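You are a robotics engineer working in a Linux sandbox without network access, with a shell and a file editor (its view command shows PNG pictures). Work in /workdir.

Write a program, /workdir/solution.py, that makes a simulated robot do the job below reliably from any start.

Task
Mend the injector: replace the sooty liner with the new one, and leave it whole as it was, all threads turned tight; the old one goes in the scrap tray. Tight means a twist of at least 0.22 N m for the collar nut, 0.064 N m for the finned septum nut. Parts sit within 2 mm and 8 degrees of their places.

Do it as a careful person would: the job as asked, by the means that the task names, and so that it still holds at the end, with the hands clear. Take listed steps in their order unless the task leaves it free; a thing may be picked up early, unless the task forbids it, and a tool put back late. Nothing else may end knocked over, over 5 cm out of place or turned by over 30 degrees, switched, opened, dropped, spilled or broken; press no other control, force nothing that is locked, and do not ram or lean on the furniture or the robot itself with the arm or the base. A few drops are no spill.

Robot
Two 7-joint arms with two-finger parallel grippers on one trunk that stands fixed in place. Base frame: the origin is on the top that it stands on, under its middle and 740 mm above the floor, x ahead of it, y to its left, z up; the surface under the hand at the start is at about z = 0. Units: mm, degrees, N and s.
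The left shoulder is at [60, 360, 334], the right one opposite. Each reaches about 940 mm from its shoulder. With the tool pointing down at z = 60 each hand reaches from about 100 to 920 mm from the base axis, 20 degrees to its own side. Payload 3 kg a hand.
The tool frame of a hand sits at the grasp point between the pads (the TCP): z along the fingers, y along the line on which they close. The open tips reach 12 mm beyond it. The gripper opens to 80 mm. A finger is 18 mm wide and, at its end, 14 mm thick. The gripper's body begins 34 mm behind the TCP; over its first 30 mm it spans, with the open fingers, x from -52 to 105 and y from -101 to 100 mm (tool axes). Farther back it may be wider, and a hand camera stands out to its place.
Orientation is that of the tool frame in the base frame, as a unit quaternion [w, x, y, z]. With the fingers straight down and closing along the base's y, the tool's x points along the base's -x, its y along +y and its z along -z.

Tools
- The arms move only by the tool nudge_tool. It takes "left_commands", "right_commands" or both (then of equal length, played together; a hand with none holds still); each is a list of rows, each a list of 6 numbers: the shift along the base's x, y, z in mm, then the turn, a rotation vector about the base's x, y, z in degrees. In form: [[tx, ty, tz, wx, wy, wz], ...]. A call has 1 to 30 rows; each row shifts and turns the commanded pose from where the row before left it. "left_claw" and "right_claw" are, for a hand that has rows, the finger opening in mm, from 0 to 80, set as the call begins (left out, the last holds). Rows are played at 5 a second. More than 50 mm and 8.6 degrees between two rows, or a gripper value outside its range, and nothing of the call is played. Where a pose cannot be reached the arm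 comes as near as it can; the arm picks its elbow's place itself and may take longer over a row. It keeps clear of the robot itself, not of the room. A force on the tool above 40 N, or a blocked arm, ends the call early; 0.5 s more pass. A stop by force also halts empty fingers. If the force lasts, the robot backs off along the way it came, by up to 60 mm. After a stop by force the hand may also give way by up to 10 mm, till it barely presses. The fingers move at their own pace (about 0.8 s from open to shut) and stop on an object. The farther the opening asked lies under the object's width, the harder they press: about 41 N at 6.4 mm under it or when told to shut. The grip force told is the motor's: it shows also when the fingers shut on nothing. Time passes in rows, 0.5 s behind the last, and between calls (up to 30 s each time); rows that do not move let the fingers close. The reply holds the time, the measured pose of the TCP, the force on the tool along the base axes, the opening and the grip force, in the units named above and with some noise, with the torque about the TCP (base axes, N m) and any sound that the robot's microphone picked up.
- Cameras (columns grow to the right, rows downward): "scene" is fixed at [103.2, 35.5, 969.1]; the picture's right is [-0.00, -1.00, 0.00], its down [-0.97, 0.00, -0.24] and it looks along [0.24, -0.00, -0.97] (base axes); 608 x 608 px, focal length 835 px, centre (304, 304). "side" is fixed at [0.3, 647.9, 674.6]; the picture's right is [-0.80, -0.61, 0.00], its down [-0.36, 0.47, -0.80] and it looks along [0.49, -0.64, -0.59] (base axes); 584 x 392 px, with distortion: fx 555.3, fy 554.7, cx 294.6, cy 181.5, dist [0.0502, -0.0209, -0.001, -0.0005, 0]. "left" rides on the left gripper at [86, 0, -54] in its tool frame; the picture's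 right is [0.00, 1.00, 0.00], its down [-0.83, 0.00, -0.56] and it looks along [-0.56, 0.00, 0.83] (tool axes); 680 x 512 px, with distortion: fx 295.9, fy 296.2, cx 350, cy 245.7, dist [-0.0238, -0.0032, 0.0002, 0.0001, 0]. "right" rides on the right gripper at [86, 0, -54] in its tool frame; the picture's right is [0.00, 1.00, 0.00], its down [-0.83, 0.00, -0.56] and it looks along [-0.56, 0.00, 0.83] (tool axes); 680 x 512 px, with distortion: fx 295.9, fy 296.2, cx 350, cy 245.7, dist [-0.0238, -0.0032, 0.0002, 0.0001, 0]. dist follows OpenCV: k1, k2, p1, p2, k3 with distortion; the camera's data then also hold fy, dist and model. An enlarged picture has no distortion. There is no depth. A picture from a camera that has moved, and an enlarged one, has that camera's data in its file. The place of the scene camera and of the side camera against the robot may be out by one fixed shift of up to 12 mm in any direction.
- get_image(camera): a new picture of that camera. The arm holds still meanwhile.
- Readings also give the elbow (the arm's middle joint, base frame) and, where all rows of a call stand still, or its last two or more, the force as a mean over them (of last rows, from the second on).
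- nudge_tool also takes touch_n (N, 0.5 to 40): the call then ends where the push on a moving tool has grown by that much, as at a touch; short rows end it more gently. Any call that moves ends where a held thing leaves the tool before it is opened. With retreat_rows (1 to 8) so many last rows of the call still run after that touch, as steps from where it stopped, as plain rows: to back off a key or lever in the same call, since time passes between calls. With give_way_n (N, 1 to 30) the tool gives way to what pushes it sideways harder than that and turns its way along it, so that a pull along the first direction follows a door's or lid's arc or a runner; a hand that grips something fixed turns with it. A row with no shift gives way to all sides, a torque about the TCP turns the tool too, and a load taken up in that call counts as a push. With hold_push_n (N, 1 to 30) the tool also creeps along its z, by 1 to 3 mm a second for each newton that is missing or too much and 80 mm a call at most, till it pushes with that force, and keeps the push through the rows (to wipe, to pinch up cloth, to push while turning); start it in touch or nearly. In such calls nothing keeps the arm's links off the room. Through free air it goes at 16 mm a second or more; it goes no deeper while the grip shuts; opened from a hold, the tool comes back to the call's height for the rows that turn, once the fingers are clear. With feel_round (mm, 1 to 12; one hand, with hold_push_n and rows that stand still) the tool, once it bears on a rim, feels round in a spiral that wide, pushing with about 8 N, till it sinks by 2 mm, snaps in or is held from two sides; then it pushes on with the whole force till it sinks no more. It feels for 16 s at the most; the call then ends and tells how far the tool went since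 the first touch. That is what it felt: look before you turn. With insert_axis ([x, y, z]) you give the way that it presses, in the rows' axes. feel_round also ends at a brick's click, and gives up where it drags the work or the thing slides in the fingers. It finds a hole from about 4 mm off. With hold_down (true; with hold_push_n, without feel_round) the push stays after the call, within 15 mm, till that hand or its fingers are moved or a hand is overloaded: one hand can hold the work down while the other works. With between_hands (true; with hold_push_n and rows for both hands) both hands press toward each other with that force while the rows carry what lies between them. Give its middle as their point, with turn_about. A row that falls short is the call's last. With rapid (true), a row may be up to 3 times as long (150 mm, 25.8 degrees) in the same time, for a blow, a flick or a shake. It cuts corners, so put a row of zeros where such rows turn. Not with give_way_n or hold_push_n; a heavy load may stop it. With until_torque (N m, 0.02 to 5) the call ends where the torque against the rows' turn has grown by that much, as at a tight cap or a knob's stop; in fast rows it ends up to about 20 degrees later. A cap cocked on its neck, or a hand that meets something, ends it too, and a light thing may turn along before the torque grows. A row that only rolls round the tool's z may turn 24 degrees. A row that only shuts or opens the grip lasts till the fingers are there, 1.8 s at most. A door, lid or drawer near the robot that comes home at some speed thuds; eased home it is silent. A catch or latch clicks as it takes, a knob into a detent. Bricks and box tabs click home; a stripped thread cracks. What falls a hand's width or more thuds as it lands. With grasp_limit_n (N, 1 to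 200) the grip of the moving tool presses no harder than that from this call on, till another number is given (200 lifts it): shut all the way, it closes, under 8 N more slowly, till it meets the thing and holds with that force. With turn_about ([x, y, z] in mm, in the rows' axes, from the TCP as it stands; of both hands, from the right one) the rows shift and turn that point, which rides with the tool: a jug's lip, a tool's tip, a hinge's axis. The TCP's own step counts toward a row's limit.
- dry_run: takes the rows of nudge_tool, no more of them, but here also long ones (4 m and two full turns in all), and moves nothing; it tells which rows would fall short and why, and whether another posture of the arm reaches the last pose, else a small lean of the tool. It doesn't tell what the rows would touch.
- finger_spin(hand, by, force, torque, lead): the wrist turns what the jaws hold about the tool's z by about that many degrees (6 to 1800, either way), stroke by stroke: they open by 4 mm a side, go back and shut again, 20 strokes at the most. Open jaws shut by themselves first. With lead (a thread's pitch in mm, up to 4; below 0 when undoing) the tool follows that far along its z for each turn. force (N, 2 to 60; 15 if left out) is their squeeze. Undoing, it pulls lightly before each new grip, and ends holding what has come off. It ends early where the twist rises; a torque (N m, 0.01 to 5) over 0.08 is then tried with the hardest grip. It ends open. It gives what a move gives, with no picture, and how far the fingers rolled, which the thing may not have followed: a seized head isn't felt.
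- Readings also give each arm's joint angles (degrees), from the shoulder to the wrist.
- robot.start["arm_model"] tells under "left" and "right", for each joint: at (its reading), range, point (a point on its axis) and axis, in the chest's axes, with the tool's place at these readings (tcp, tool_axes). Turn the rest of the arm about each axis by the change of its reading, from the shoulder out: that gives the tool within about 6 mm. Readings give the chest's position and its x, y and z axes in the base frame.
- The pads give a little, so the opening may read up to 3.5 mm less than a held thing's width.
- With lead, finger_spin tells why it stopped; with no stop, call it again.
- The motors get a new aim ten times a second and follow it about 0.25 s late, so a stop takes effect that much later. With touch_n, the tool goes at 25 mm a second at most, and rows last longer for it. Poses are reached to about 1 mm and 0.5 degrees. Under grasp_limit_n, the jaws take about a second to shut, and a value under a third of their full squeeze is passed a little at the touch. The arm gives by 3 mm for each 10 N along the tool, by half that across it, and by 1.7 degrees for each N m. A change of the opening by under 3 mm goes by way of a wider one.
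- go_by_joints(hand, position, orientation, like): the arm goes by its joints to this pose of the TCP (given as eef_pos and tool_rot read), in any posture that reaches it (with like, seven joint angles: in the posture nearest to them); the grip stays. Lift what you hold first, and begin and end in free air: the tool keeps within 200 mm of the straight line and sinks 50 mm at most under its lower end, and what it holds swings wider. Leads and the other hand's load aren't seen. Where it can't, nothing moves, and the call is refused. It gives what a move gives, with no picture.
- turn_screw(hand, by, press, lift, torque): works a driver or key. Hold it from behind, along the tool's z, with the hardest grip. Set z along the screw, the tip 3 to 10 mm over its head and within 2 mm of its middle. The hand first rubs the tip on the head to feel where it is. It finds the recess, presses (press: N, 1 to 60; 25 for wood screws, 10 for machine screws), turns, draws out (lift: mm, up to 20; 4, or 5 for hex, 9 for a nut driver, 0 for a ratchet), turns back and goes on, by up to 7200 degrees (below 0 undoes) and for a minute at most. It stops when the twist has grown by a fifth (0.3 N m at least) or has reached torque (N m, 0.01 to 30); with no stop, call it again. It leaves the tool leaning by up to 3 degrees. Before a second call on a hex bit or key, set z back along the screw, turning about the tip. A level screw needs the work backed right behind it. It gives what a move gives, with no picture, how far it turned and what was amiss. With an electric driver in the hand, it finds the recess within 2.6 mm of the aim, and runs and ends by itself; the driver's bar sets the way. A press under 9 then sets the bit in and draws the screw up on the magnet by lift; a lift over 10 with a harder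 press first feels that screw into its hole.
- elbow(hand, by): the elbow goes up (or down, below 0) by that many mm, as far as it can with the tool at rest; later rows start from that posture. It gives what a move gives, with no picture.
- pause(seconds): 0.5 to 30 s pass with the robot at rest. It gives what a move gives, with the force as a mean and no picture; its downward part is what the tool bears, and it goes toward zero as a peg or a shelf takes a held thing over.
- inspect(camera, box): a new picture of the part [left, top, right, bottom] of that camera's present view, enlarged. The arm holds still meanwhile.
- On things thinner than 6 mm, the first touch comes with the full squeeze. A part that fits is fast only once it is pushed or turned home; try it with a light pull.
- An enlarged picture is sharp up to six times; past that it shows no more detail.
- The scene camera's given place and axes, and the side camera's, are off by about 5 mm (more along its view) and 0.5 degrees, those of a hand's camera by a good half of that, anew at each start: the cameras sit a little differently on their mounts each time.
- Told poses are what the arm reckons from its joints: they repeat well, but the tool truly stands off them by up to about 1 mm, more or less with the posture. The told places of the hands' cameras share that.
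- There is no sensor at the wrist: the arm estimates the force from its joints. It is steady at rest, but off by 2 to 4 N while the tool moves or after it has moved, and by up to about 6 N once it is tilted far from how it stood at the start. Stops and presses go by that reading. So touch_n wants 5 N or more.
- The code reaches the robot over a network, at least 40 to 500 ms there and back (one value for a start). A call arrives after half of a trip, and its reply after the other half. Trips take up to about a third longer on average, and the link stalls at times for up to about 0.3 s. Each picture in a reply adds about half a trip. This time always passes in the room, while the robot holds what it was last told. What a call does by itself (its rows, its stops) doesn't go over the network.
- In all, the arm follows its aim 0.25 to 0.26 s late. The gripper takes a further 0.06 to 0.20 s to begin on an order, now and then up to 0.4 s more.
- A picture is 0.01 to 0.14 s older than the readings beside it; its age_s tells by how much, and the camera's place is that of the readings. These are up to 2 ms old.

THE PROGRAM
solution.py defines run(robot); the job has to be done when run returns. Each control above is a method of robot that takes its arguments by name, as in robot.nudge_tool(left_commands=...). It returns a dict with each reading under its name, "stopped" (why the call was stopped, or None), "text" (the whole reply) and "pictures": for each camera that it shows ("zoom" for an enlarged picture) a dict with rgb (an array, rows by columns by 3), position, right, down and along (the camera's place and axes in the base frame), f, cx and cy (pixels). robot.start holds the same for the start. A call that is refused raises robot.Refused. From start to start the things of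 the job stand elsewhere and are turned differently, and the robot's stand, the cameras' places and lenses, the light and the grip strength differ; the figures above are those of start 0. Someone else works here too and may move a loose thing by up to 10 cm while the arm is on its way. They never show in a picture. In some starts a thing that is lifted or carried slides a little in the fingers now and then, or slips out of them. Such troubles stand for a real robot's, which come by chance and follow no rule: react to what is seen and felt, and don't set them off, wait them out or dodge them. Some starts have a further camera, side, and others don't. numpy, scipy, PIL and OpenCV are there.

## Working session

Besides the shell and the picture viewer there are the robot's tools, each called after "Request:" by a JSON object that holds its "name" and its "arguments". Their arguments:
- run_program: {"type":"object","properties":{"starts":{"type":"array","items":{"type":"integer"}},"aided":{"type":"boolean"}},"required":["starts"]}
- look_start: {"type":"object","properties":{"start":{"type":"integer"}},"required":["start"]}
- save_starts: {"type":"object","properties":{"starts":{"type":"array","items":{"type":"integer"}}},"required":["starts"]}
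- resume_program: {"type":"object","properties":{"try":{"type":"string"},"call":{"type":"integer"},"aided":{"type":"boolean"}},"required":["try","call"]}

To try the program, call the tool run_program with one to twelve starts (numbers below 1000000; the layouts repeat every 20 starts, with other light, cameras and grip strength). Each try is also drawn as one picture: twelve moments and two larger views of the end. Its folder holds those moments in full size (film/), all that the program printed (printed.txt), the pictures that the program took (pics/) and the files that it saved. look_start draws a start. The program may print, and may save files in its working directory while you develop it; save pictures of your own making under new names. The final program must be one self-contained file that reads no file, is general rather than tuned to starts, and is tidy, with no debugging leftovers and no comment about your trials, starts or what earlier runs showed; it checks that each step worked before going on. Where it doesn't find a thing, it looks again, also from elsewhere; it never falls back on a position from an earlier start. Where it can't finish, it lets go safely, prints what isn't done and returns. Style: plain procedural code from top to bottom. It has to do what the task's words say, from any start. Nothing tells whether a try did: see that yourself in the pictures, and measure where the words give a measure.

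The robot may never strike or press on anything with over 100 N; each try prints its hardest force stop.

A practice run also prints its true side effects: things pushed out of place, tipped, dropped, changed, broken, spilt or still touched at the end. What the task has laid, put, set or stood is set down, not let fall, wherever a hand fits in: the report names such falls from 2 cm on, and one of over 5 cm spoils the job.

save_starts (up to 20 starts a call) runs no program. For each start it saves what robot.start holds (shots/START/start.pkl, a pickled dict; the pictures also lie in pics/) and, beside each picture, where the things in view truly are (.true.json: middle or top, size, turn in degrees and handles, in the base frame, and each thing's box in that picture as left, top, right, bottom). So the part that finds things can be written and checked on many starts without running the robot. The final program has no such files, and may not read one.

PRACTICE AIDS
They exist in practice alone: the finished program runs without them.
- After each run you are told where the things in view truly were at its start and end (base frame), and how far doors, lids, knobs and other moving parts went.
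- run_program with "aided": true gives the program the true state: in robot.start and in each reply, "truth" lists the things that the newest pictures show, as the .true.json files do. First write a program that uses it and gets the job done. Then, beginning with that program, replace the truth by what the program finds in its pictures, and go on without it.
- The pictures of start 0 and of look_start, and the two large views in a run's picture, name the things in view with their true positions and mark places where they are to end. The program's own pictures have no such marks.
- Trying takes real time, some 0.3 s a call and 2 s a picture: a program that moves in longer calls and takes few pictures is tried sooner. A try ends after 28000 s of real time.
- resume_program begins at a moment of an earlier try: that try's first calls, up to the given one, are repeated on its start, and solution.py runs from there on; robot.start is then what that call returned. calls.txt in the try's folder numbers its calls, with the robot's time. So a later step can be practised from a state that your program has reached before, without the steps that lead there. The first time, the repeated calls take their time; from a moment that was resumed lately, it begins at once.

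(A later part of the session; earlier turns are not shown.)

View /workdir/pics/all_scene.png

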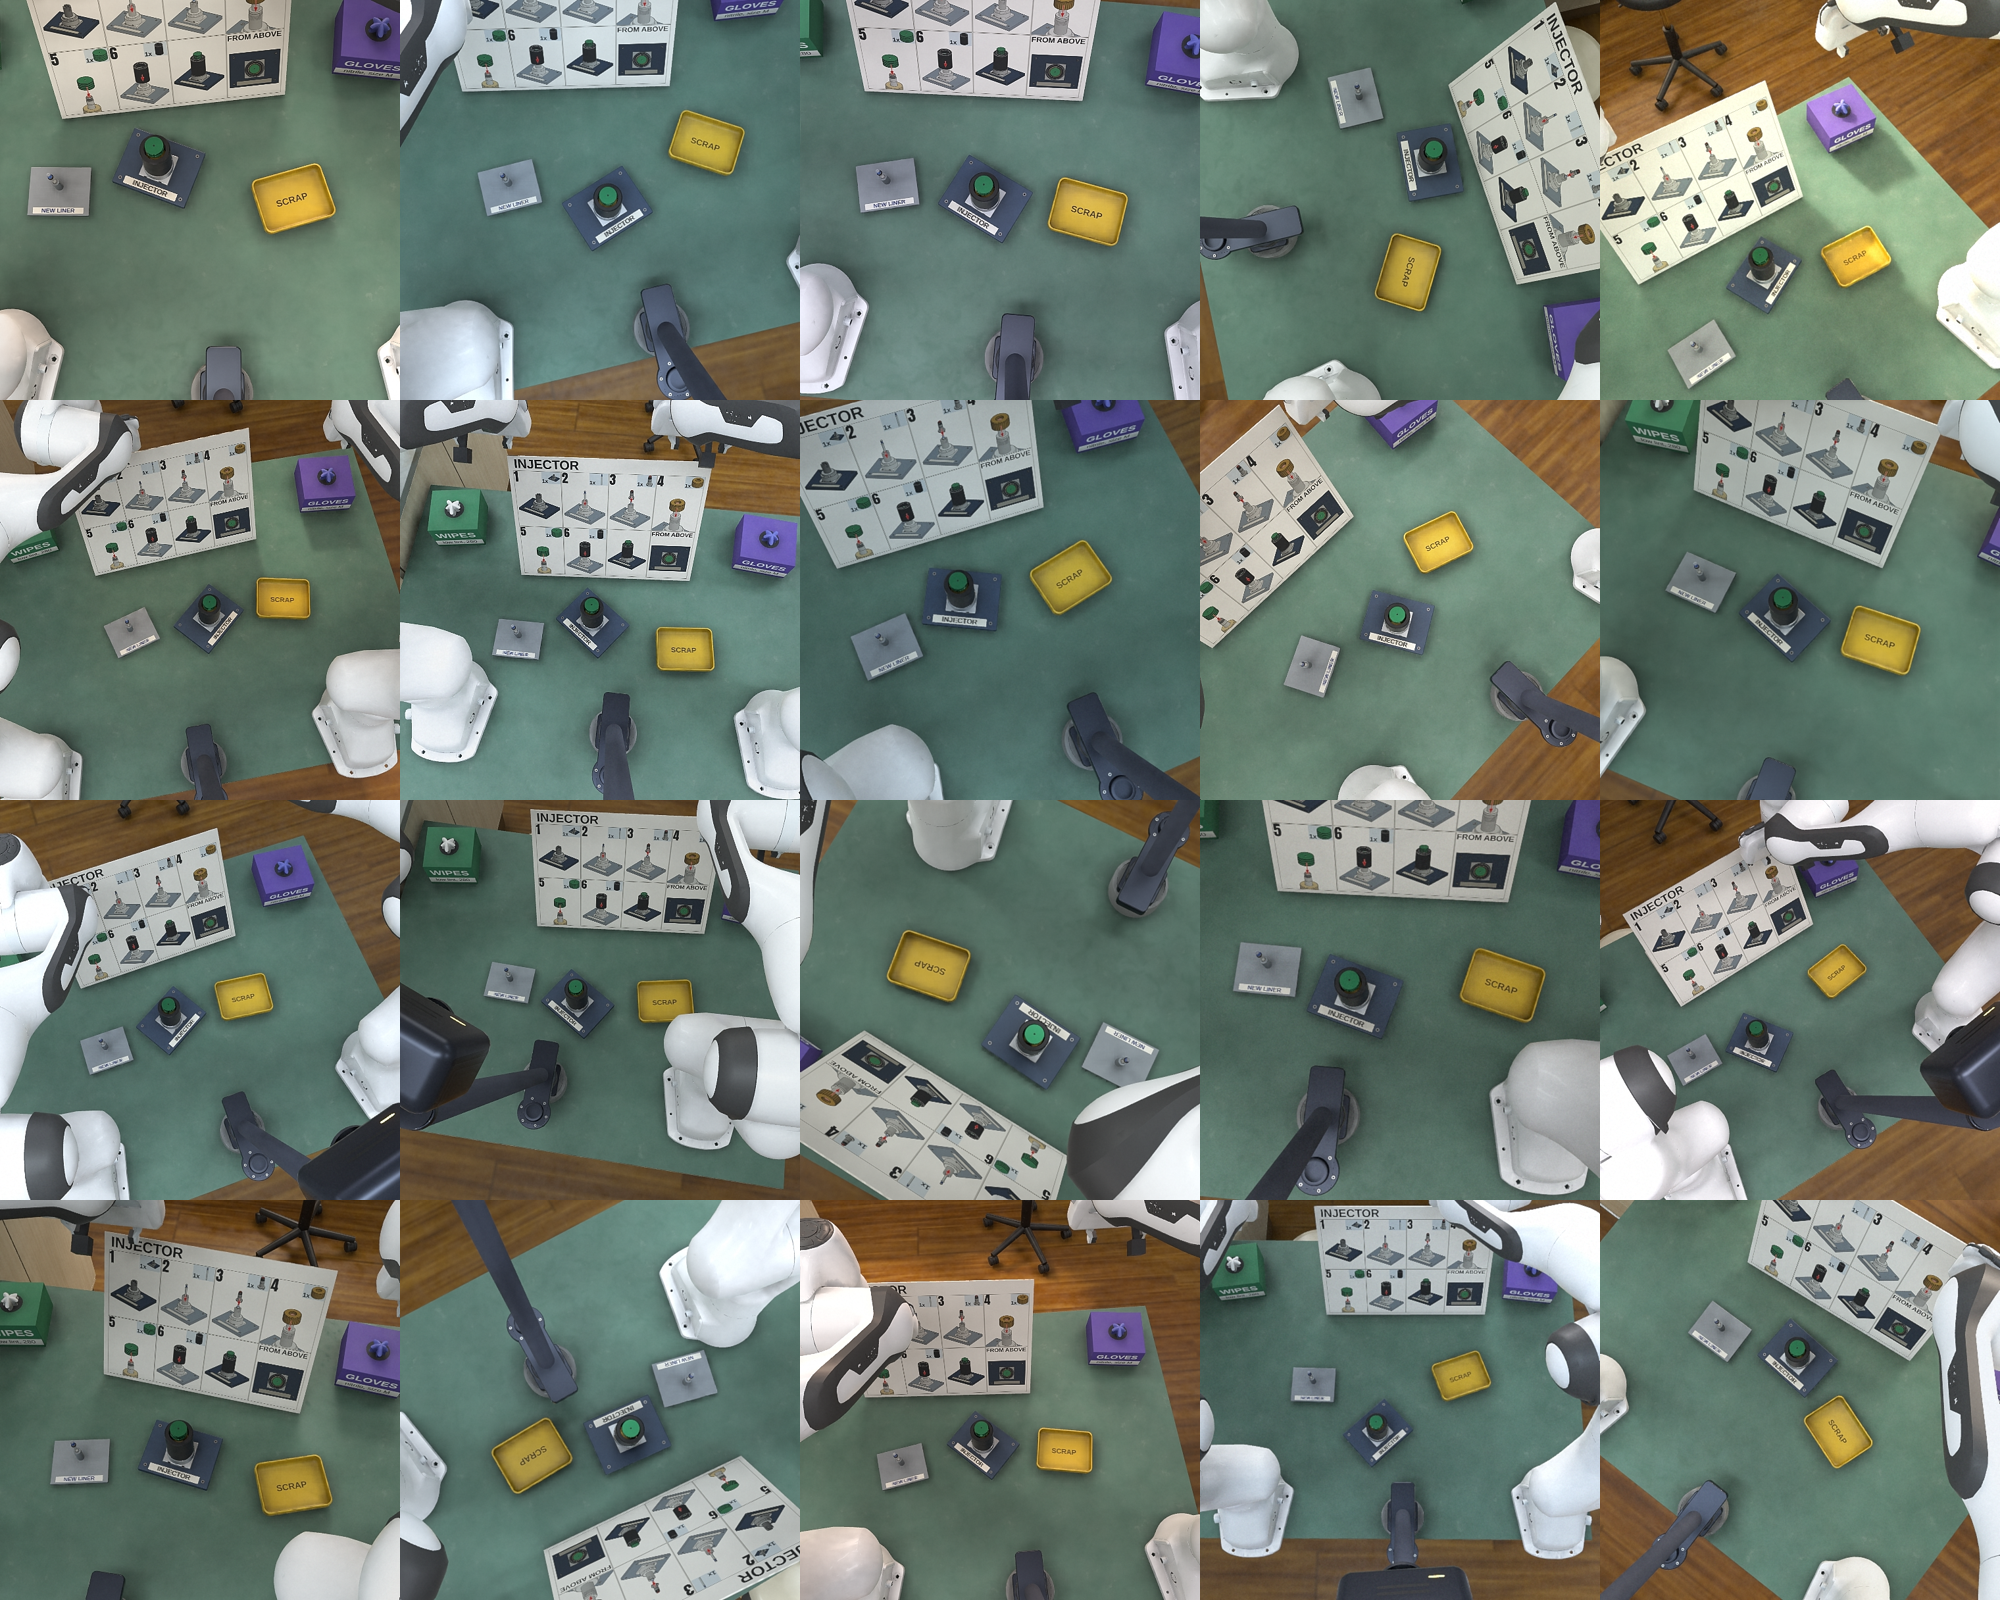

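```bash
cd /workdir; cat > solution.py <<'E'
import numpy as np
from PIL import Image
def proj(c,P):
    d=np.asarray(P,float)-c['position']; z=d@c['along']
    return np.array([c['cx']+c['f']*(d@c['right'])/z, c['cy']+c['f']*(d@c['down'])/z])
def run(robot):
    s=robot.start
    c=s['pictures']['scene']
    for k,box in enumerate([[165,75,315,225],[300,75,450,225],[165,160,315,290],[300,160,450,290]]):
        r=robot.inspect(camera='scene',box=box)
        print(r['text']); print({a:(b.shape if a=='rgb' else b) for a,b in r['pictures']['zoom'].items()})
    c=s['pictures']['side']
    for P,h in (([248,70,75],50),([198,240,50],40)):
        u=proj(c,P)
        r=robot.inspect(camera='side',box=[int(u[0]-h),int(u[1]-h),int(u[0]+h),int(u[1]+h)])
        print(r['text']); print({a:(b.shape if a=='rgb' else b) for a,b in r['pictures']['zoom'].items()})
E
```

```text
(no output)
```

Request:
{"name": "run_program", "arguments": {"starts": [6], "aided": true}}

```text
start 6: the program ran to its end; ended at 1 s after 6 calls; force stops 0; side effects: none; picture: runs/002_start6/film.png
truly, at the start (base frame, mm): injector base middle [248.0, 70.0, 42.0], turned -128.0 degrees; liner middle [198.0, 240.0, 47.0], turned -90.0 degrees; collar nut middle [248.0, 70.0, 83.0], turned -128.0 degrees; finned septum nut middle [248.0, 70.0, 123.0], turned -128.0 degrees; heat guard middle [248.0, 70.0, 77.0], turned -128.0 degrees; scrap tray top [203.0, -150.0, 4.0], turned -86.0 degrees; injector leaflet middle [464.0, 57.0, 133.0], turned -87.0 degrees; green wipes box middle [480.0, 435.0, 40.0], turned -82.0 degrees; purple glove carton middle [480.0, -335.0, 35.0], turned -96.0 degrees; new liner stand middle [190.0, 240.0, 21.0], turned -90.0 degrees
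truly, at the end (base frame, mm): injector base middle [248.0, 70.0, 42.0], turned -128.0 degrees; liner middle [198.0, 240.0, 47.0], turned -90.0 degrees; injector head middle [248.0, 70.0, 102.0], turned -128.0 degrees; collar nut middle [248.0, 70.0, 83.0], turned -128.0 degrees; finned septum nut middle [248.0, 70.0, 123.0], turned -128.0 degrees; heat guard middle [248.0, 70.0, 77.0], turned -128.0 degrees; scrap tray top [203.0, -150.0, 4.0], turned -86.0 degrees; injector leaflet middle [464.0, 57.0, 133.0], turned -87.0 degrees; green wipes box middle [480.0, 435.0, 40.0], turned -82.0 degrees; purple glove carton middle [480.0, -335.0, 35.0], turned -96.0 degrees; new liner stand middle [190.0, 240.0, 21.0], turned -90.0 degrees
4.05 times; it has an f, cx and cy of its own
{'position': array([-53.3,  18.2, 958.4]), 'right': array([ 0.1054, -0.9944,  0.    ]), 'down': array([-0.9317, -0.0988, -0.3496]), 'along': array([ 0.3476,  0.0369, -0.9369]), 'f': 2556.9, 'cx': 563.4, 'cy': 928.2, 'age_s': 0.087, 'rgb': (608, 608, 3)}
4.05 times; it has an f, cx and cy of its own
{'position': array([-53.3,  18.2, 958.4]), 'right': array([ 0.1054, -0.9944,  0.    ]), 'down': array([-0.9317, -0.0988, -0.3496]), 'along': array([ 0.3476,  0.0369, -0.9369]), 'f': 2556.9, 'cx': 16.2, 'cy': 928.2, 'age_s': 0.107, 'rgb': (608, 608, 3)}
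4.05 times; it has an f, cx and cy of its own
{'position': array([-53.3,  18.2, 958.4]), 'right': array([ 0.1054, -0.9944,  0.    ]), 'down': array([-0.9317, -0.0988, -0.3496]), 'along': array([ 0.3476,  0.0369, -0.9369]), 'f': 2556.9, 'cx': 563.4, 'cy': 624.2, 'age_s': 0.117, 'rgb': (608, 608, 3)}
4.05 times; it has an f, cx and cy of its own
{'position': array([-53.3,  18.2, 958.4]), 'right': array([ 0.1054, -0.9944,  0.    ]), 'down': array([-0.9317, -0.0988, -0.3496]), 'along': array([ 0.3476,  0.0369, -0.9369]), 'f': 2556.9, 'cx': 16.2, 'cy': 624.2, 'age_s': 0.115, 'rgb': (608, 608, 3)}
3.91 times; it has an f, cx and cy of its own
{'position': array([ 294.9, -611.2,  679. ]), 'right': array([1.    , 0.0038, 0.    ]), 'down': array([ 0.0025, -0.6519, -0.7583]), 'along': array([-0.0029,  0.7583, -0.6519]), 'f': 1903.0, 'cx': 388.0, 'cy': 170.2, 'age_s': 0.115, 'rgb': (391, 584, 3)}
4.90 times; it has an f, cx and cy of its own
{'position': array([ 294.9, -611.2,  679. ]), 'right': array([1.    , 0.0038, 0.    ]), 'down': array([ 0.0025, -0.6519, -0.7583]), 'along': array([-0.0029,  0.7583, -0.6519]), 'f': 2380.8, 'cx': 505.1, 'cy': 374.0, 'age_s': 0.102, 'rgb': (391, 584, 3)}
```

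```bash
cd /workdir; ls runs/002_start6 runs/002_start6/pics; cat runs/002_start6/calls.txt; head -30 runs/002_start6/printed.txt; python3 -c "
from PIL import Image
import glob
fs=sorted(glob.glob('runs/002_start6/pics/*zoom*.png'))
W=Image.new('RGB',(1824,1216))
for f,p in zip(fs,[(0,0),(608,0),(0,608),(608,608),(1216,0),(1216,608)]): W.paste(Image.open(f),p)
W.save('pics/a.png')
"
```

```text
runs/002_start6:
calls.txt
film
film.png
pics
printed.txt
solution.py

runs/002_start6/pics:
000_left.json
000_left.png
000_right.json
000_right.png
000_scene.json
000_scene.png
000_side.json
000_side.png
001_zoom.json
001_zoom.png
002_zoom.json
002_zoom.png
003_zoom.json
003_zoom.png
004_zoom.json
004_zoom.png
005_zoom.json
005_zoom.png
006_zoom.json
006_zoom.png
1 0.1 s inspect
2 0.2 s inspect
3 0.3 s inspect
4 0.5 s inspect
5 0.6 s inspect
6 0.7 s inspect
4.05 times; it has an f, cx and cy of its own
{'position': array([-53.3,  18.2, 958.4]), 'right': array([ 0.1054, -0.9944,  0.    ]), 'down': array([-0.9317, -0.0988, -0.3496]), 'along': array([ 0.3476,  0.0369, -0.9369]), 'f': 2556.9, 'cx': 563.4, 'cy': 928.2, 'age_s': 0.087, 'rgb': (608, 608, 3)}
4.05 times; it has an f, cx and cy of its own
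{'position': array([-53.3,  18.2, 958.4]), 'right': array([ 0.1054, -0.9944,  0.    ]), 'down': array([-0.9317, -0.0988, -0.3496]), 'along': array([ 0.3476,  0.0369, -0.9369]), 'f': 2556.9, 'cx': 16.2, 'cy': 928.2, 'age_s': 0.107, 'rgb': (608, 608, 3)}
4.05 times; it has an f, cx and cy of its own
{'position': array([-53.3,  18.2, 958.4]), 'right': array([ 0.1054, -0.9944,  0.    ]), 'down': array([-0.9317, -0.0988, -0.3496]), 'along': array([ 0.3476,  0.0369, -0.9369]), 'f': 2556.9, 'cx': 563.4, 'cy': 624.2, 'age_s': 0.117, 'rgb': (608, 608, 3)}
4.05 times; it has an f, cx and cy of its own
{'position': array([-53.3,  18.2, 958.4]), 'right': array([ 0.1054, -0.9944,  0.    ]), 'down': array([-0.9317, -0.0988, -0.3496]), 'along': array([ 0.3476,  0.0369, -0.9369]), 'f': 2556.9, 'cx': 16.2, 'cy': 624.2, 'age_s': 0.115, 'rgb': (608, 608, 3)}
3.91 times; it has an f, cx and cy of its own
{'position': array([ 294.9, -611.2,  679. ]), 'right': array([1.    , 0.0038, 0.    ]), 'down': array([ 0.0025, -0.6519, -0.7583]), 'along': array([-0.0029,  0.7583, -0.6519]), 'f': 1903.0, 'cx': 388.0, 'cy': 170.2, 'age_s': 0.115, 'rgb': (391, 584, 3)}
4.90 times; it has an f, cx and cy of its own
{'position': array([ 294.9, -611.2,  679. ]), 'right': array([1.    , 0.0038, 0.    ]), 'down': array([ 0.0025, -0.6519, -0.7583]), 'along': array([-0.0029,  0.7583, -0.6519]), 'f': 2380.8, 'cx': 505.1, 'cy': 374.0, 'age_s': 0.102, 'rgb': (391, 584, 3)}
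```

View /workdir/pics/a.png

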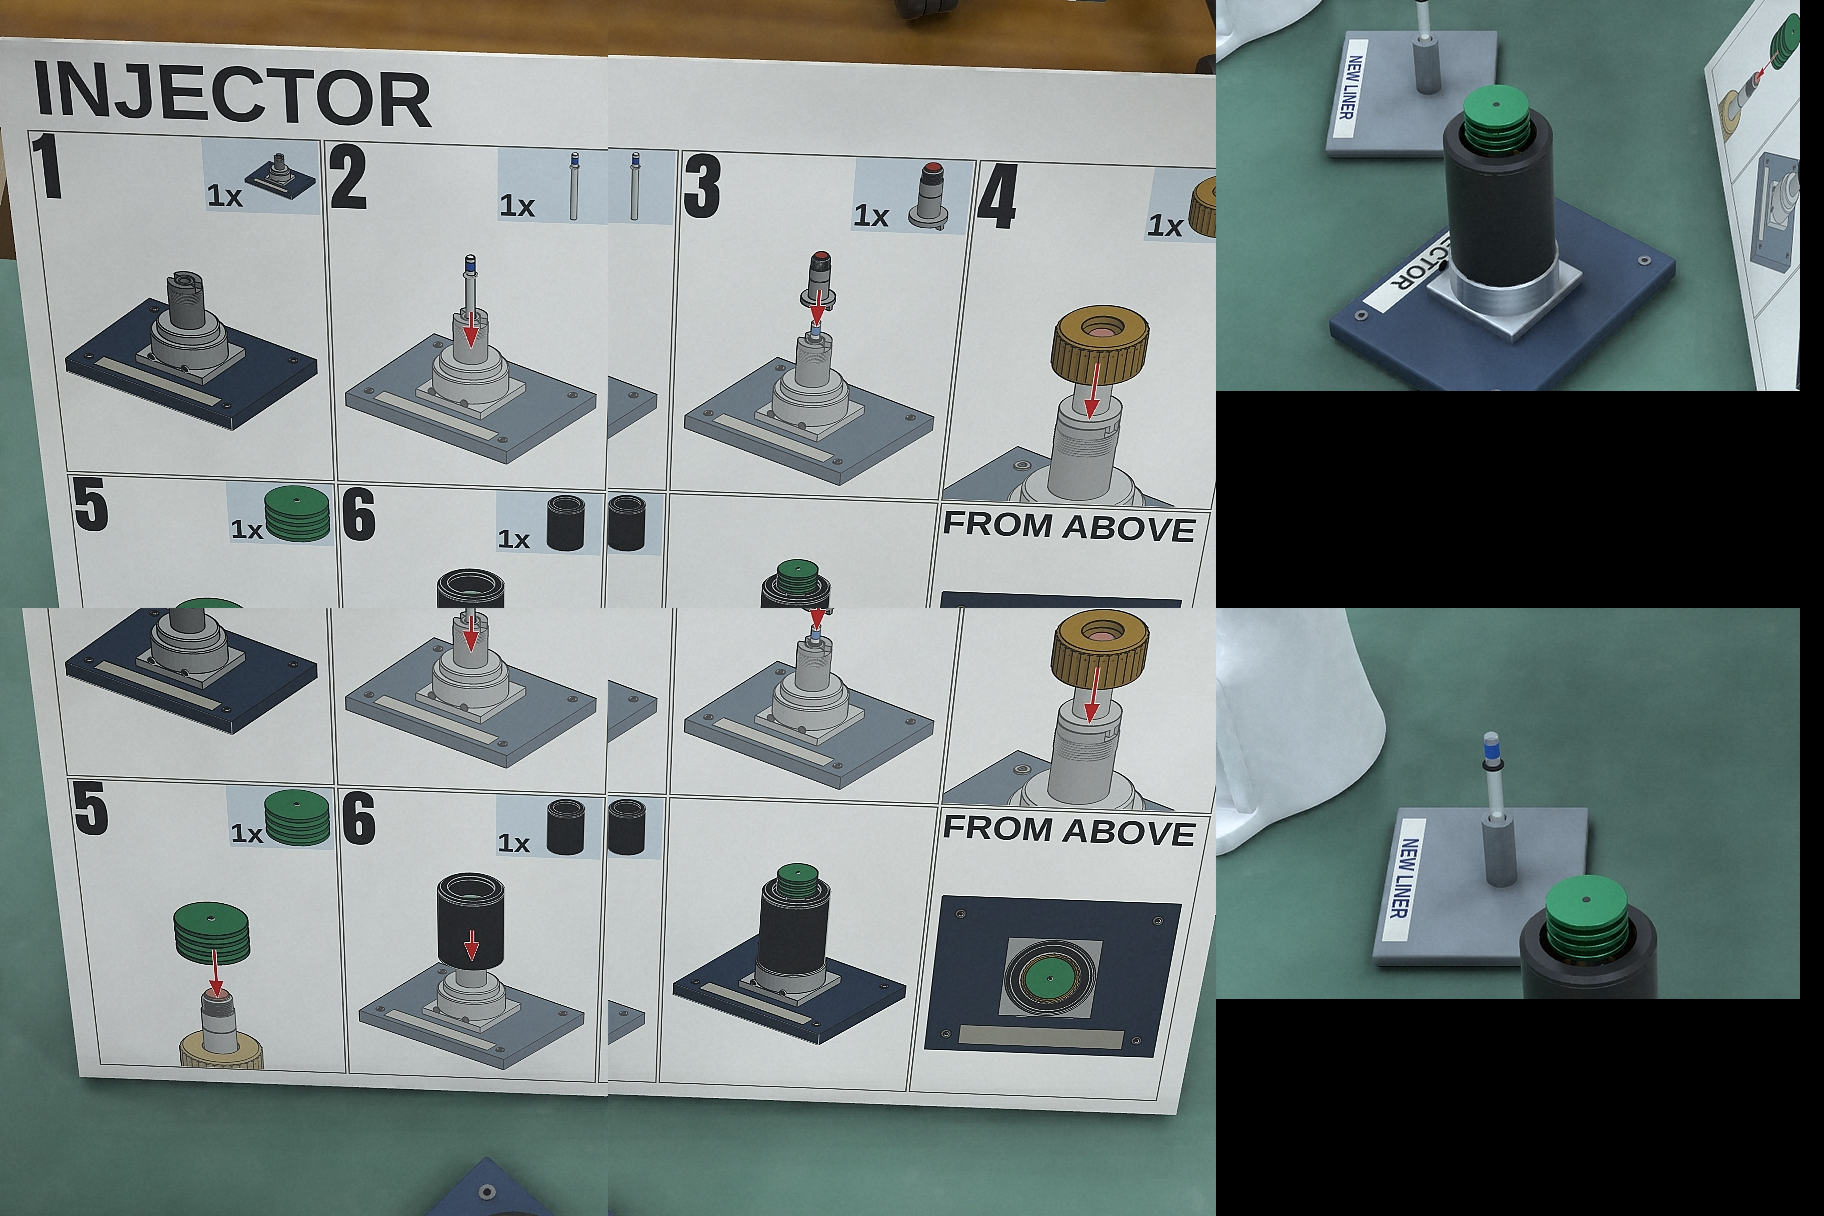

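View /workdir/runs/002_start6/film.png

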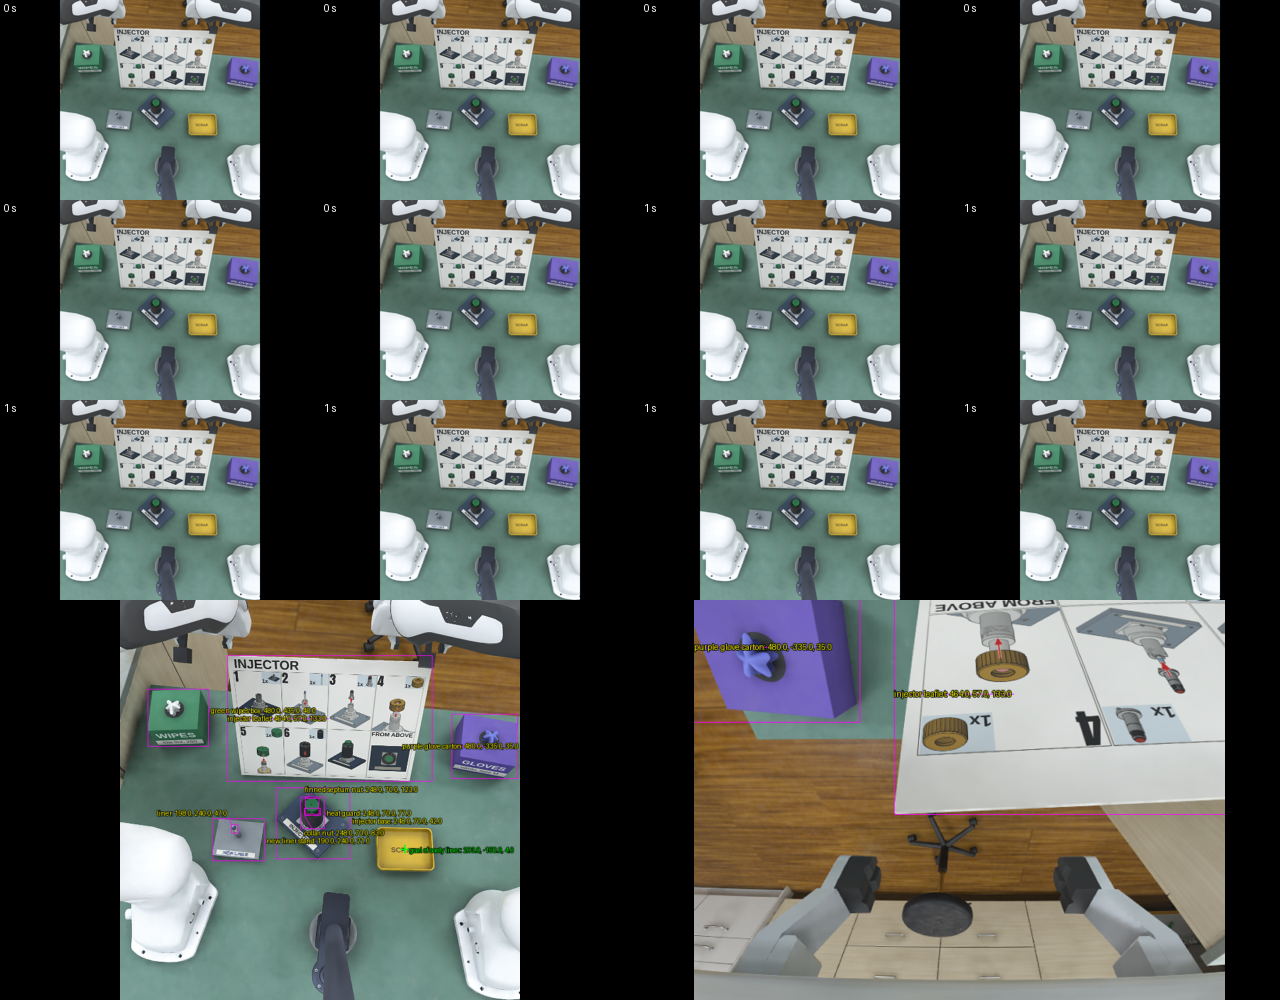

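```bash
cd /workdir; python3 -c "
import json,pickle,glob
from PIL import Image
import numpy as np
ims=[]
for s in range(20):
    d=pickle.load(open(f'shots/{s}/start.pkl','rb'))
    ims.append(Image.fromarray(d['pictures']['side']['rgb']).resize((438,294)))
W=Image.new('RGB',(438*4,294*5))
for i,m in enumerate(ims): W.paste(m,(i%4*438,i//4*294))
W.save('pics/all_side.png')
"; ls runs/002_start6/film; ls runs
```

```text
00_0s.png
01_0s.png
02_0s.png
03_0s.png
04_0s.png
05_0s.png
06_1s.png
07_1s.png
08_1s.png
09_1s.png
10_1s.png
11_1s.png
002_start6
```

View /workdir/pics/all_side.png

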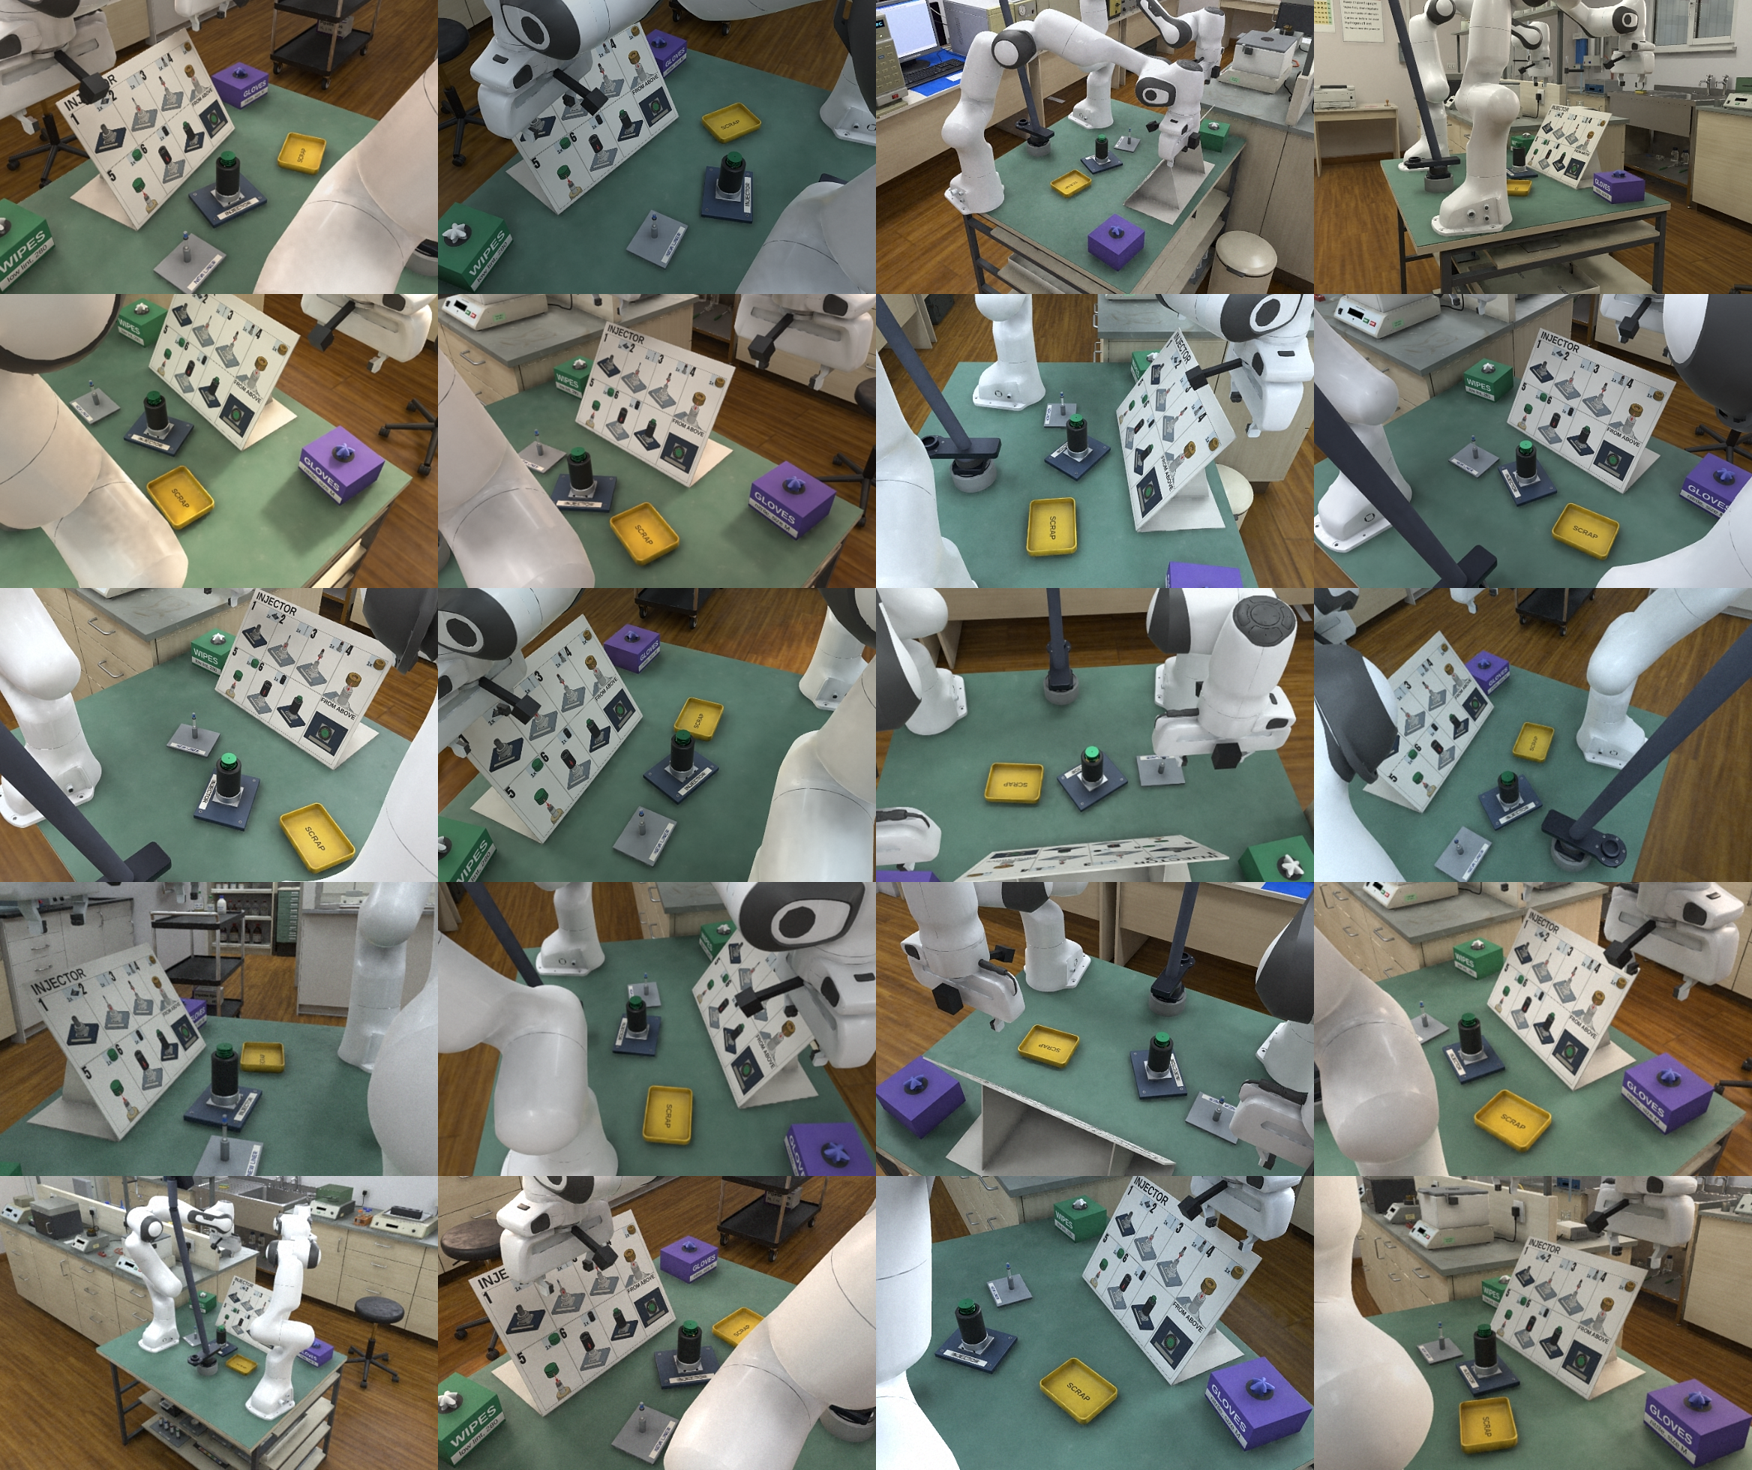

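```bash
cd /workdir; mkdir -p dev; cat > dev/lib.py <<'E'
import numpy as np, cv2
from PIL import Image
from scipy.spatial.transform import Rotation as Rot
S={}; RB=[None]
R0=Rot.from_matrix(np.diag([-1.,1,-1]))
def init(robot):
    RB[0]=robot; S.clear(); S.update(robot.start)
def brief(r,h):
    known=('t:','left_','right_','chest')
    ex=[l for l in r['text'].split('\n') if not l.startswith(known)]
    return f"t={r.get('t')} p={r.get(h+'_eef_pos')} yaw={yaw(h):.1f} F={r.get(h+'_wrist_force')} T={r.get(h+'_ft_torque')} o={r.get(h+'_opening')} g={r.get(h+'_gripper_force')} stop={r['stopped']} {ex}"
def call(name,h,tag='',**kw):
    r=getattr(RB[0],name)(**kw); S.update(r)
    if tag is not None: print(name,tag,brief(r,h))
    return r
def pos(h): return np.array(S[h+'_eef_pos'],float)
def rot(h):
    w,x,y,z=S[h+'_tool_rot']; return Rot.from_quat([x,y,z,w])
def yaw(h):
    m=rot(h).as_matrix(); return np.degrees(np.arctan2(-m[1,0],-m[0,0]))
def down(y,tilt=0): return Rot.from_euler('z',y,degrees=True)*Rot.from_euler('y',tilt,degrees=True)*R0
def move(h,p=None,R=None,step=40,astep=8,claw=None,tag='',settle=0,**kw):
    d=np.zeros(3) if p is None else np.asarray(p,float)-pos(h)
    w=np.zeros(3) if R is None else (R*rot(h).inv()).as_rotvec(degrees=True)
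    n=int(max(1,np.ceil(np.linalg.norm(d)/step),np.ceil(np.linalg.norm(w)/astep)))
    rows=[list(map(float,np.r_[d,w]/n))]*n+[[0.]*6]*settle
    if claw is not None: kw[h+'_claw']=claw
    while rows:
        r=call('nudge_tool',h,tag,**{h+'_commands':rows[:30]},**kw); rows=rows[30:]
        if r['stopped']: break
    return r
def rel(h,d,w=(0,0,0),n=1,claw=None,tag='',settle=0,**kw):
    if claw is not None: kw[h+'_claw']=claw
    return call('nudge_tool',h,tag,**{h+'_commands':[list(map(float,np.r_[d,w]/n))]*n+[[0.]*6]*settle},**kw)
def grip(h,o,tag='grip',**kw): return rel(h,(0,0,0),claw=o,tag=tag,**kw)
def proj(c,P):
    d=np.asarray(P,float)-c['position']; z=d@c['along']
    return np.array([c['cx']+c['f']*(d@c['right'])/z, c['cy']+c['f']*(d@c['down'])/z]),z
def handcam(h):
    m=rot(h).as_matrix()
    return dict(position=pos(h)+m@[86,0,-54],right=m@[0,1,0],down=m@[-.8272,0,-.5619],along=m@[-.5619,0,.8272],f=295.9,cx=350.,cy=245.7)
CAM={}
def zoom(cam,P,rad,name):
    if cam in('left','right'): c=handcam(cam); W,H=680,512
    else:
        if cam not in CAM: CAM[cam]=RB[0].get_image(camera=cam)['pictures'][cam]
        c=CAM[cam]; H,W=c['rgb'].shape[:2]
    u,z=proj(c,P); hh=max(rad*c['f']/z,H/12); ww=hh*W/H
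    box=[int(max(0,u[0]-ww)),int(max(0,u[1]-hh)),int(min(W,u[0]+ww)),int(min(H,u[1]+hh))]
    r=RB[0].inspect(camera=cam,box=box)
    Image.fromarray(r['pictures']['zoom']['rgb']).save('z_'+name+'.png')
    if 'truth' in r: S['truth']=r['truth']
    return r['pictures']['zoom']
def pic(cam,name):
    r=RB[0].get_image(camera=cam); Image.fromarray(r['pictures'][cam]['rgb']).save('z_'+name+'.png')
    if 'truth' in r: S['truth']=r['truth']
    return r['pictures'][cam]
def truth(show=False):
    T=S['truth']; T=T['things'] if isinstance(T,dict) else T
    T={t['name']:t for t in T if 'centre' in t}
    if show: print('TRUTH','; '.join(f"{n} {t['centre']} y{t['yaw']} t{t['tilt']} {t['foot_top_z']}" for n,t in T.items() if not any(k in n for k in('leaflet','glove','wipes'))))
    return T
E
cat > dev/mk.sh <<'E'
#!/bin/bash
cat /workdir/dev/lib.py $1 > /workdir/solution.py
E
chmod +x dev/mk.sh
cat > dev/sheet.py <<'E'
import sys,glob,os
from PIL import Image,ImageDraw
def sheet(fs,out='/workdir/pics/a.png',cols=3,w=560,h=422):
    rows=(len(fs)+cols-1)//cols
    W=Image.new('RGB',(w*min(cols,len(fs)),h*rows))
    for i,f in enumerate(fs):
        m=Image.open(f).convert('RGB'); s=min(w/m.width,h/m.height); m=m.resize((int(m.width*s),int(m.height*s)),Image.LANCZOS)
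        ImageDraw.Draw(m).text((3,3),os.path.basename(f),fill=(255,255,0))
        W.paste(m,(i%cols*w,i//cols*h))
    W.save(out)
if __name__=='__main__':
    a=sys.argv[1:]
    cols=int(os.environ.get('C',3)); w=int(os.environ.get('W',560))
    if not a:
        d=sorted(glob.glob('/workdir/runs/*'))[-1]; a=sorted(glob.glob(d+'/z_*.png')+glob.glob(d+'/*/z_*.png'))
    sheet(a,cols=cols,w=w,h=int(w*512/680))
E
cat > dev/e1.py <<'E'
def run(robot):
    init(robot); T=truth(True)
    c=np.array(T['heat guard']['centre']); c[2]=0
    h='left'
    move('right',[450,-350,380],tag='park')
    move(h,[c[0],c[1],346],down(0),tag='over')
    move(h,c+[0,0,190],down(0),tag='look')
    print(S['left_joint angles'],S['left_elbow'])
    pic(h,'0')
    zoom(h,c+[0,0,115],35,'1')
    move(h,c+[0,0,104],down(0),step=20,tag='down')
    pic(h,'2')
    grip(h,0,grasp_limit_n=20)
    zoom('side',c+[0,0,115],70,'3')
    for k in range(4): rel(h,(0,0,3),n=2,settle=2,tag='pull')
    rel(h,(0,0,90),n=6,tag='lift')
    zoom('side',c+[0,0,115],70,'4'); truth(True)
    move(h,[230,60,206],tag='away')
    move(h,[230,60,75],step=20,tag='lower')
    rel(h,(0,0,-16),n=16,touch_n=6,tag='touch')
    grip(h,80)
    rel(h,(0,0,130),n=4,tag='up')
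    move(h,c+[0,0,170],down(0),tag='look')
    zoom(h,c+[0,0,100],45,'5'); zoom('side',c+[0,0,90],50,'6'); truth(True)
E
dev/mk.sh dev/e1.py
```

```text
(no output)
```

Request:
{"name": "run_program", "arguments": {"starts": [0], "aided": true}}

```text
start 0: the program ran to its end; ended at 33 s after 24 calls; force stops 0; side effects: none; picture: runs/003_start0/film.png
truly, at the start (base frame, mm): injector base middle [385.0, 111.0, 42.0], turned -110.0 degrees; liner middle [348.0, 290.0, 47.0], turned -90.0 degrees; injector head middle [385.0, 111.0, 102.0], turned -110.0 degrees; collar nut middle [385.0, 111.0, 83.0], turned -110.0 degrees; finned septum nut middle [385.0, 111.0, 123.0], turned -110.0 degrees; heat guard middle [385.0, 111.0, 77.0], turned -110.0 degrees; scrap tray top [327.0, -129.0, 4.0], turned -74.0 degrees; injector leaflet middle [601.0, 98.0, 133.0], turned -83.0 degrees; purple glove carton middle [630.0, -285.0, 35.0], turned -96.0 degrees; green wipes box middle [630.0, 485.0, 40.0], turned -82.0 degrees; new liner stand middle [340.0, 290.0, 21.0], turned -90.0 degrees; scrap tray middle [327.0, -129.0, 11.0], turned -74.0 degrees
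truly, at the end (base frame, mm): injector base middle [385.0, 111.0, 42.0], turned -110.0 degrees; liner middle [348.0, 290.0, 47.0], turned -90.0 degrees; injector head middle [385.0, 111.0, 102.0], turned -110.0 degrees; collar nut middle [385.0, 111.0, 83.0], turned -110.0 degrees; finned septum nut middle [385.0, 111.0, 123.0], turned -110.0 degrees; heat guard middle [229.0, 60.0, 37.0], turned -110.0 degrees; scrap tray top [327.0, -129.0, 4.0], turned -74.0 degrees; injector leaflet middle [601.0, 98.0, 133.0], turned -83.0 degrees; new liner stand middle [340.0, 290.0, 21.0], turned -90.0 degrees; scrap tray middle [327.0, -129.0, 11.0], turned -74.0 degrees; purple glove carton middle [630.0, -285.0, 35.0], turned -96.0 degrees
-0.14, -0.14] o=50.6 g=20.1 stop=None ["left joints allow a turn about the tool's z of: [250.0, -120.0]"]
TRUTH injector base [385.0, 111.0, 42.0] y-110.0 t0 [0.0, 84.0]; liner [348.0, 290.0, 47.0] y-90.0 t0 [8.0, 87.0]; injector head [385.0, 111.0, 102.0] y-110.0 t0 [80.0, 124.0]; collar nut [385.0, 111.0, 83.0] y-110.0 t0 [74.0, 92.0]; finned septum nut [385.0, 111.0, 123.0] y-110.0 t0 [114.0, 131.0]; heat guard [384.0, 111.0, 180.0] y-110.0 t0 [143.0, 217.0]; new liner stand [340.0, 290.0, 21.0] y-90.0 t0 [0.0, 42.0]; scrap tray [327.0, -129.0, 11.0] y-74.0 t0 [0.0, 22.0]
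nudge_tool away t=21.9 p=[230.4, 60.7, 204.7] yaw=-0.0 F=[-0.4, 2.5, -0.3] T=[-0.12, -0.25, -0.04] o=50.6 g=20.4 stop=None ["left joints allow a turn about the tool's z of: [310.0, -100.0]"]
nudge_tool lower t=24.0 p=[229.1, 59.5, 75.6] yaw=-0.1 F=[0.7, 0.0, -0.3] T=[0.03, -0.12, 0.06] o=50.6 g=20.0 stop=None ["left joints allow a turn about the tool's z of: [320.0, -50.0]"]
nudge_tool touch t=27.5 p=[229.5, 59.9, 63.2] yaw=-0.1 F=[0.2, 1.2, 0.8] T=[-0.02, 0.0, 0.12] o=50.6 g=20.3 stop=stopped in row 14 (left hand): the force on the tool changed by as much as was asked; the commanded pose now lies on the row's line, as far along as the tool got ["left joints allow a turn about the tool's z of: [320.0, -110.0]", "stopped in row 14 (left hand): the force on the tool changed by as much as was asked; the commanded pose now lies on the row's line, as far along as the tool got"]
nudge_tool grip t=28.6 p=[229.5, 59.9, 63.2] yaw=-0.0 F=[0.7, 0.9, -0.2] T=[-0.06, -0.03, 0.14] o=79.6 g=0.1 stop=None ["left joints allow a turn about the tool's z of: [320.0, -110.0]"]
nudge_tool up t=30.2 p=[229.2, 59.4, 192.7] yaw=-0.0 F=[-0.5, 1.8, -0.8] T=[-0.07, -0.2, -0.12] o=79.6 g=0.1 stop=None ["left joints allow a turn about the tool's z of: [310.0, -100.0]"]
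nudge_tool look t=31.8 p=[386.5, 111.5, 170.6] yaw=-0.0 F=[1.8, 1.3, 0.1] T=[-0.11, 0.06, -0.11] o=79.6 g=0.1 stop=None ["left joints allow a turn about the tool's z of: [240.0, -90.0]"]
TRUTH injector base [385.0, 111.0, 42.0] y-110.0 t0 [0.0, 84.0]; liner [348.0, 290.0, 47.0] y-90.0 t0 [8.0, 87.0]; injector head [385.0, 111.0, 102.0] y-110.0 t0 [80.0, 124.0]; collar nut [385.0, 111.0, 83.0] y-110.0 t0 [74.0, 92.0]; finned septum nut [385.0, 111.0, 123.0] y-110.0 t0 [114.0, 131.0]; heat guard [229.0, 60.0, 37.0] y-110.0 t0 [0.0, 74.0]; new liner stand [340.0, 290.0, 21.0] y-90.0 t0 [0.0, 42.0]; scrap tray [327.0, -129.0, 11.0] y-74.0 t0 [0.0, 22.0]
```

```bash
cd /workdir; ls runs/003_start0; head -14 runs/003_start0/printed.txt | cut -c1-200; python3 dev/sheet.py
```

```text
calls.txt
film
film.png
pics
printed.txt
solution.py
z_0.png
z_1.png
z_2.png
z_3.png
z_4.png
z_5.png
z_6.png
TRUTH injector base [385.0, 111.0, 42.0] y-110.0 t0 [0.0, 84.0]; liner [348.0, 290.0, 47.0] y-90.0 t0 [8.0, 87.0]; injector head [385.0, 111.0, 102.0] y-110.0 t0 [80.0, 124.0]; collar nut [385.0, 111.
nudge_tool park t=2.3 p=[449.5, -349.9, 379.8] yaw=-0.0 F=[0.0, 1.6, 0.4] T=[-0.26, 0.13, 0.03] o=80.0 g=0.1 stop=None ["right joints allow a turn about the tool's z of: [170.0, -270.0]"]
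nudge_tool over t=4.7 p=[384.2, 111.4, 346.0] yaw=0.1 F=[-0.7, 3.0, 0.4] T=[-0.11, -0.33, -0.17] o=80.0 g=0.1 stop=None ["left joints allow a turn about the tool's z of: [300.0, -120.0]"]
nudge_tool look t=6.2 p=[384.9, 110.9, 190.4] yaw=-0.0 F=[-1.7, 2.9, 0.4] T=[-0.28, -0.39, -0.1] o=80.0 g=0.1 stop=None ["left joints allow a turn about the tool's z of: [240.0, -120.0]"]
[9.7, -10.8, 28.9, 153.4, 8.7, 36.5, 31.2] [65.0, 319.1, 658.1]
nudge_tool down t=8.8 p=[385.5, 111.1, 103.4] yaw=-0.1 F=[-1.1, 0.7, 0.9] T=[0.04, -0.17, 0.02] o=80.0 g=0.0 stop=None ["left joints allow a turn about the tool's z of: [290.0, -80.0]"]
nudge_tool grip t=11.3 p=[385.4, 111.7, 103.5] yaw=-0.0 F=[-0.9, 1.5, 1.0] T=[0.04, -0.18, 0.01] o=50.6 g=19.7 stop=None ["left joints allow a turn about the tool's z of: [290.0, -80.0]"]
nudge_tool pull t=13.4 p=[385.3, 111.5, 106.4] yaw=-0.0 F=[-0.8, 0.7, -1.2] T=[0.11, -0.25, -0.08] o=50.6 g=20.6 stop=None ["left joints allow a turn about the tool's z of: [290.0, -80.0]", 'heard: po
nudge_tool pull t=14.9 p=[385.4, 111.2, 109.7] yaw=-0.0 F=[0.3, 0.2, -1.5] T=[0.12, -0.16, -0.17] o=50.6 g=20.2 stop=None ["left joints allow a turn about the tool's z of: [290.0, -80.0]"]
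nudge_tool pull t=16.3 p=[385.1, 111.2, 112.6] yaw=-0.0 F=[-0.5, 0.2, -1.5] T=[0.08, -0.16, -0.16] o=50.6 g=19.7 stop=None ["left joints allow a turn about the tool's z of: [290.0, -80.0]"]
nudge_tool pull t=17.8 p=[385.2, 111.3, 115.3] yaw=-0.0 F=[-0.5, 0.4, -2.6] T=[0.12, -0.24, -0.24] o=50.6 g=20.4 stop=None ["left joints allow a turn about the tool's z of: [250.0, -80.0]"]
nudge_tool lift t=19.7 p=[385.1, 111.2, 206.4] yaw=-0.0 F=[0.2, 1.1, -0.9] T=[0.1, -0.14, -0.14] o=50.6 g=20.1 stop=None ["left joints allow a turn about the tool's z of: [250.0, -120.0]"]
TRUTH injector base [385.0, 111.0, 42.0] y-110.0 t0 [0.0, 84.0]; liner [348.0, 290.0, 47.0] y-90.0 t0 [8.0, 87.0]; injector head [385.0, 111.0, 102.0] y-110.0 t0 [80.0, 124.0]; collar nut [385.0, 111.
nudge_tool away t=21.9 p=[230.4, 60.7, 204.7] yaw=-0.0 F=[-0.4, 2.5, -0.3] T=[-0.12, -0.25, -0.04] o=50.6 g=20.4 stop=None ["left joints allow a turn about the tool's z of: [310.0, -100.0]"]
```

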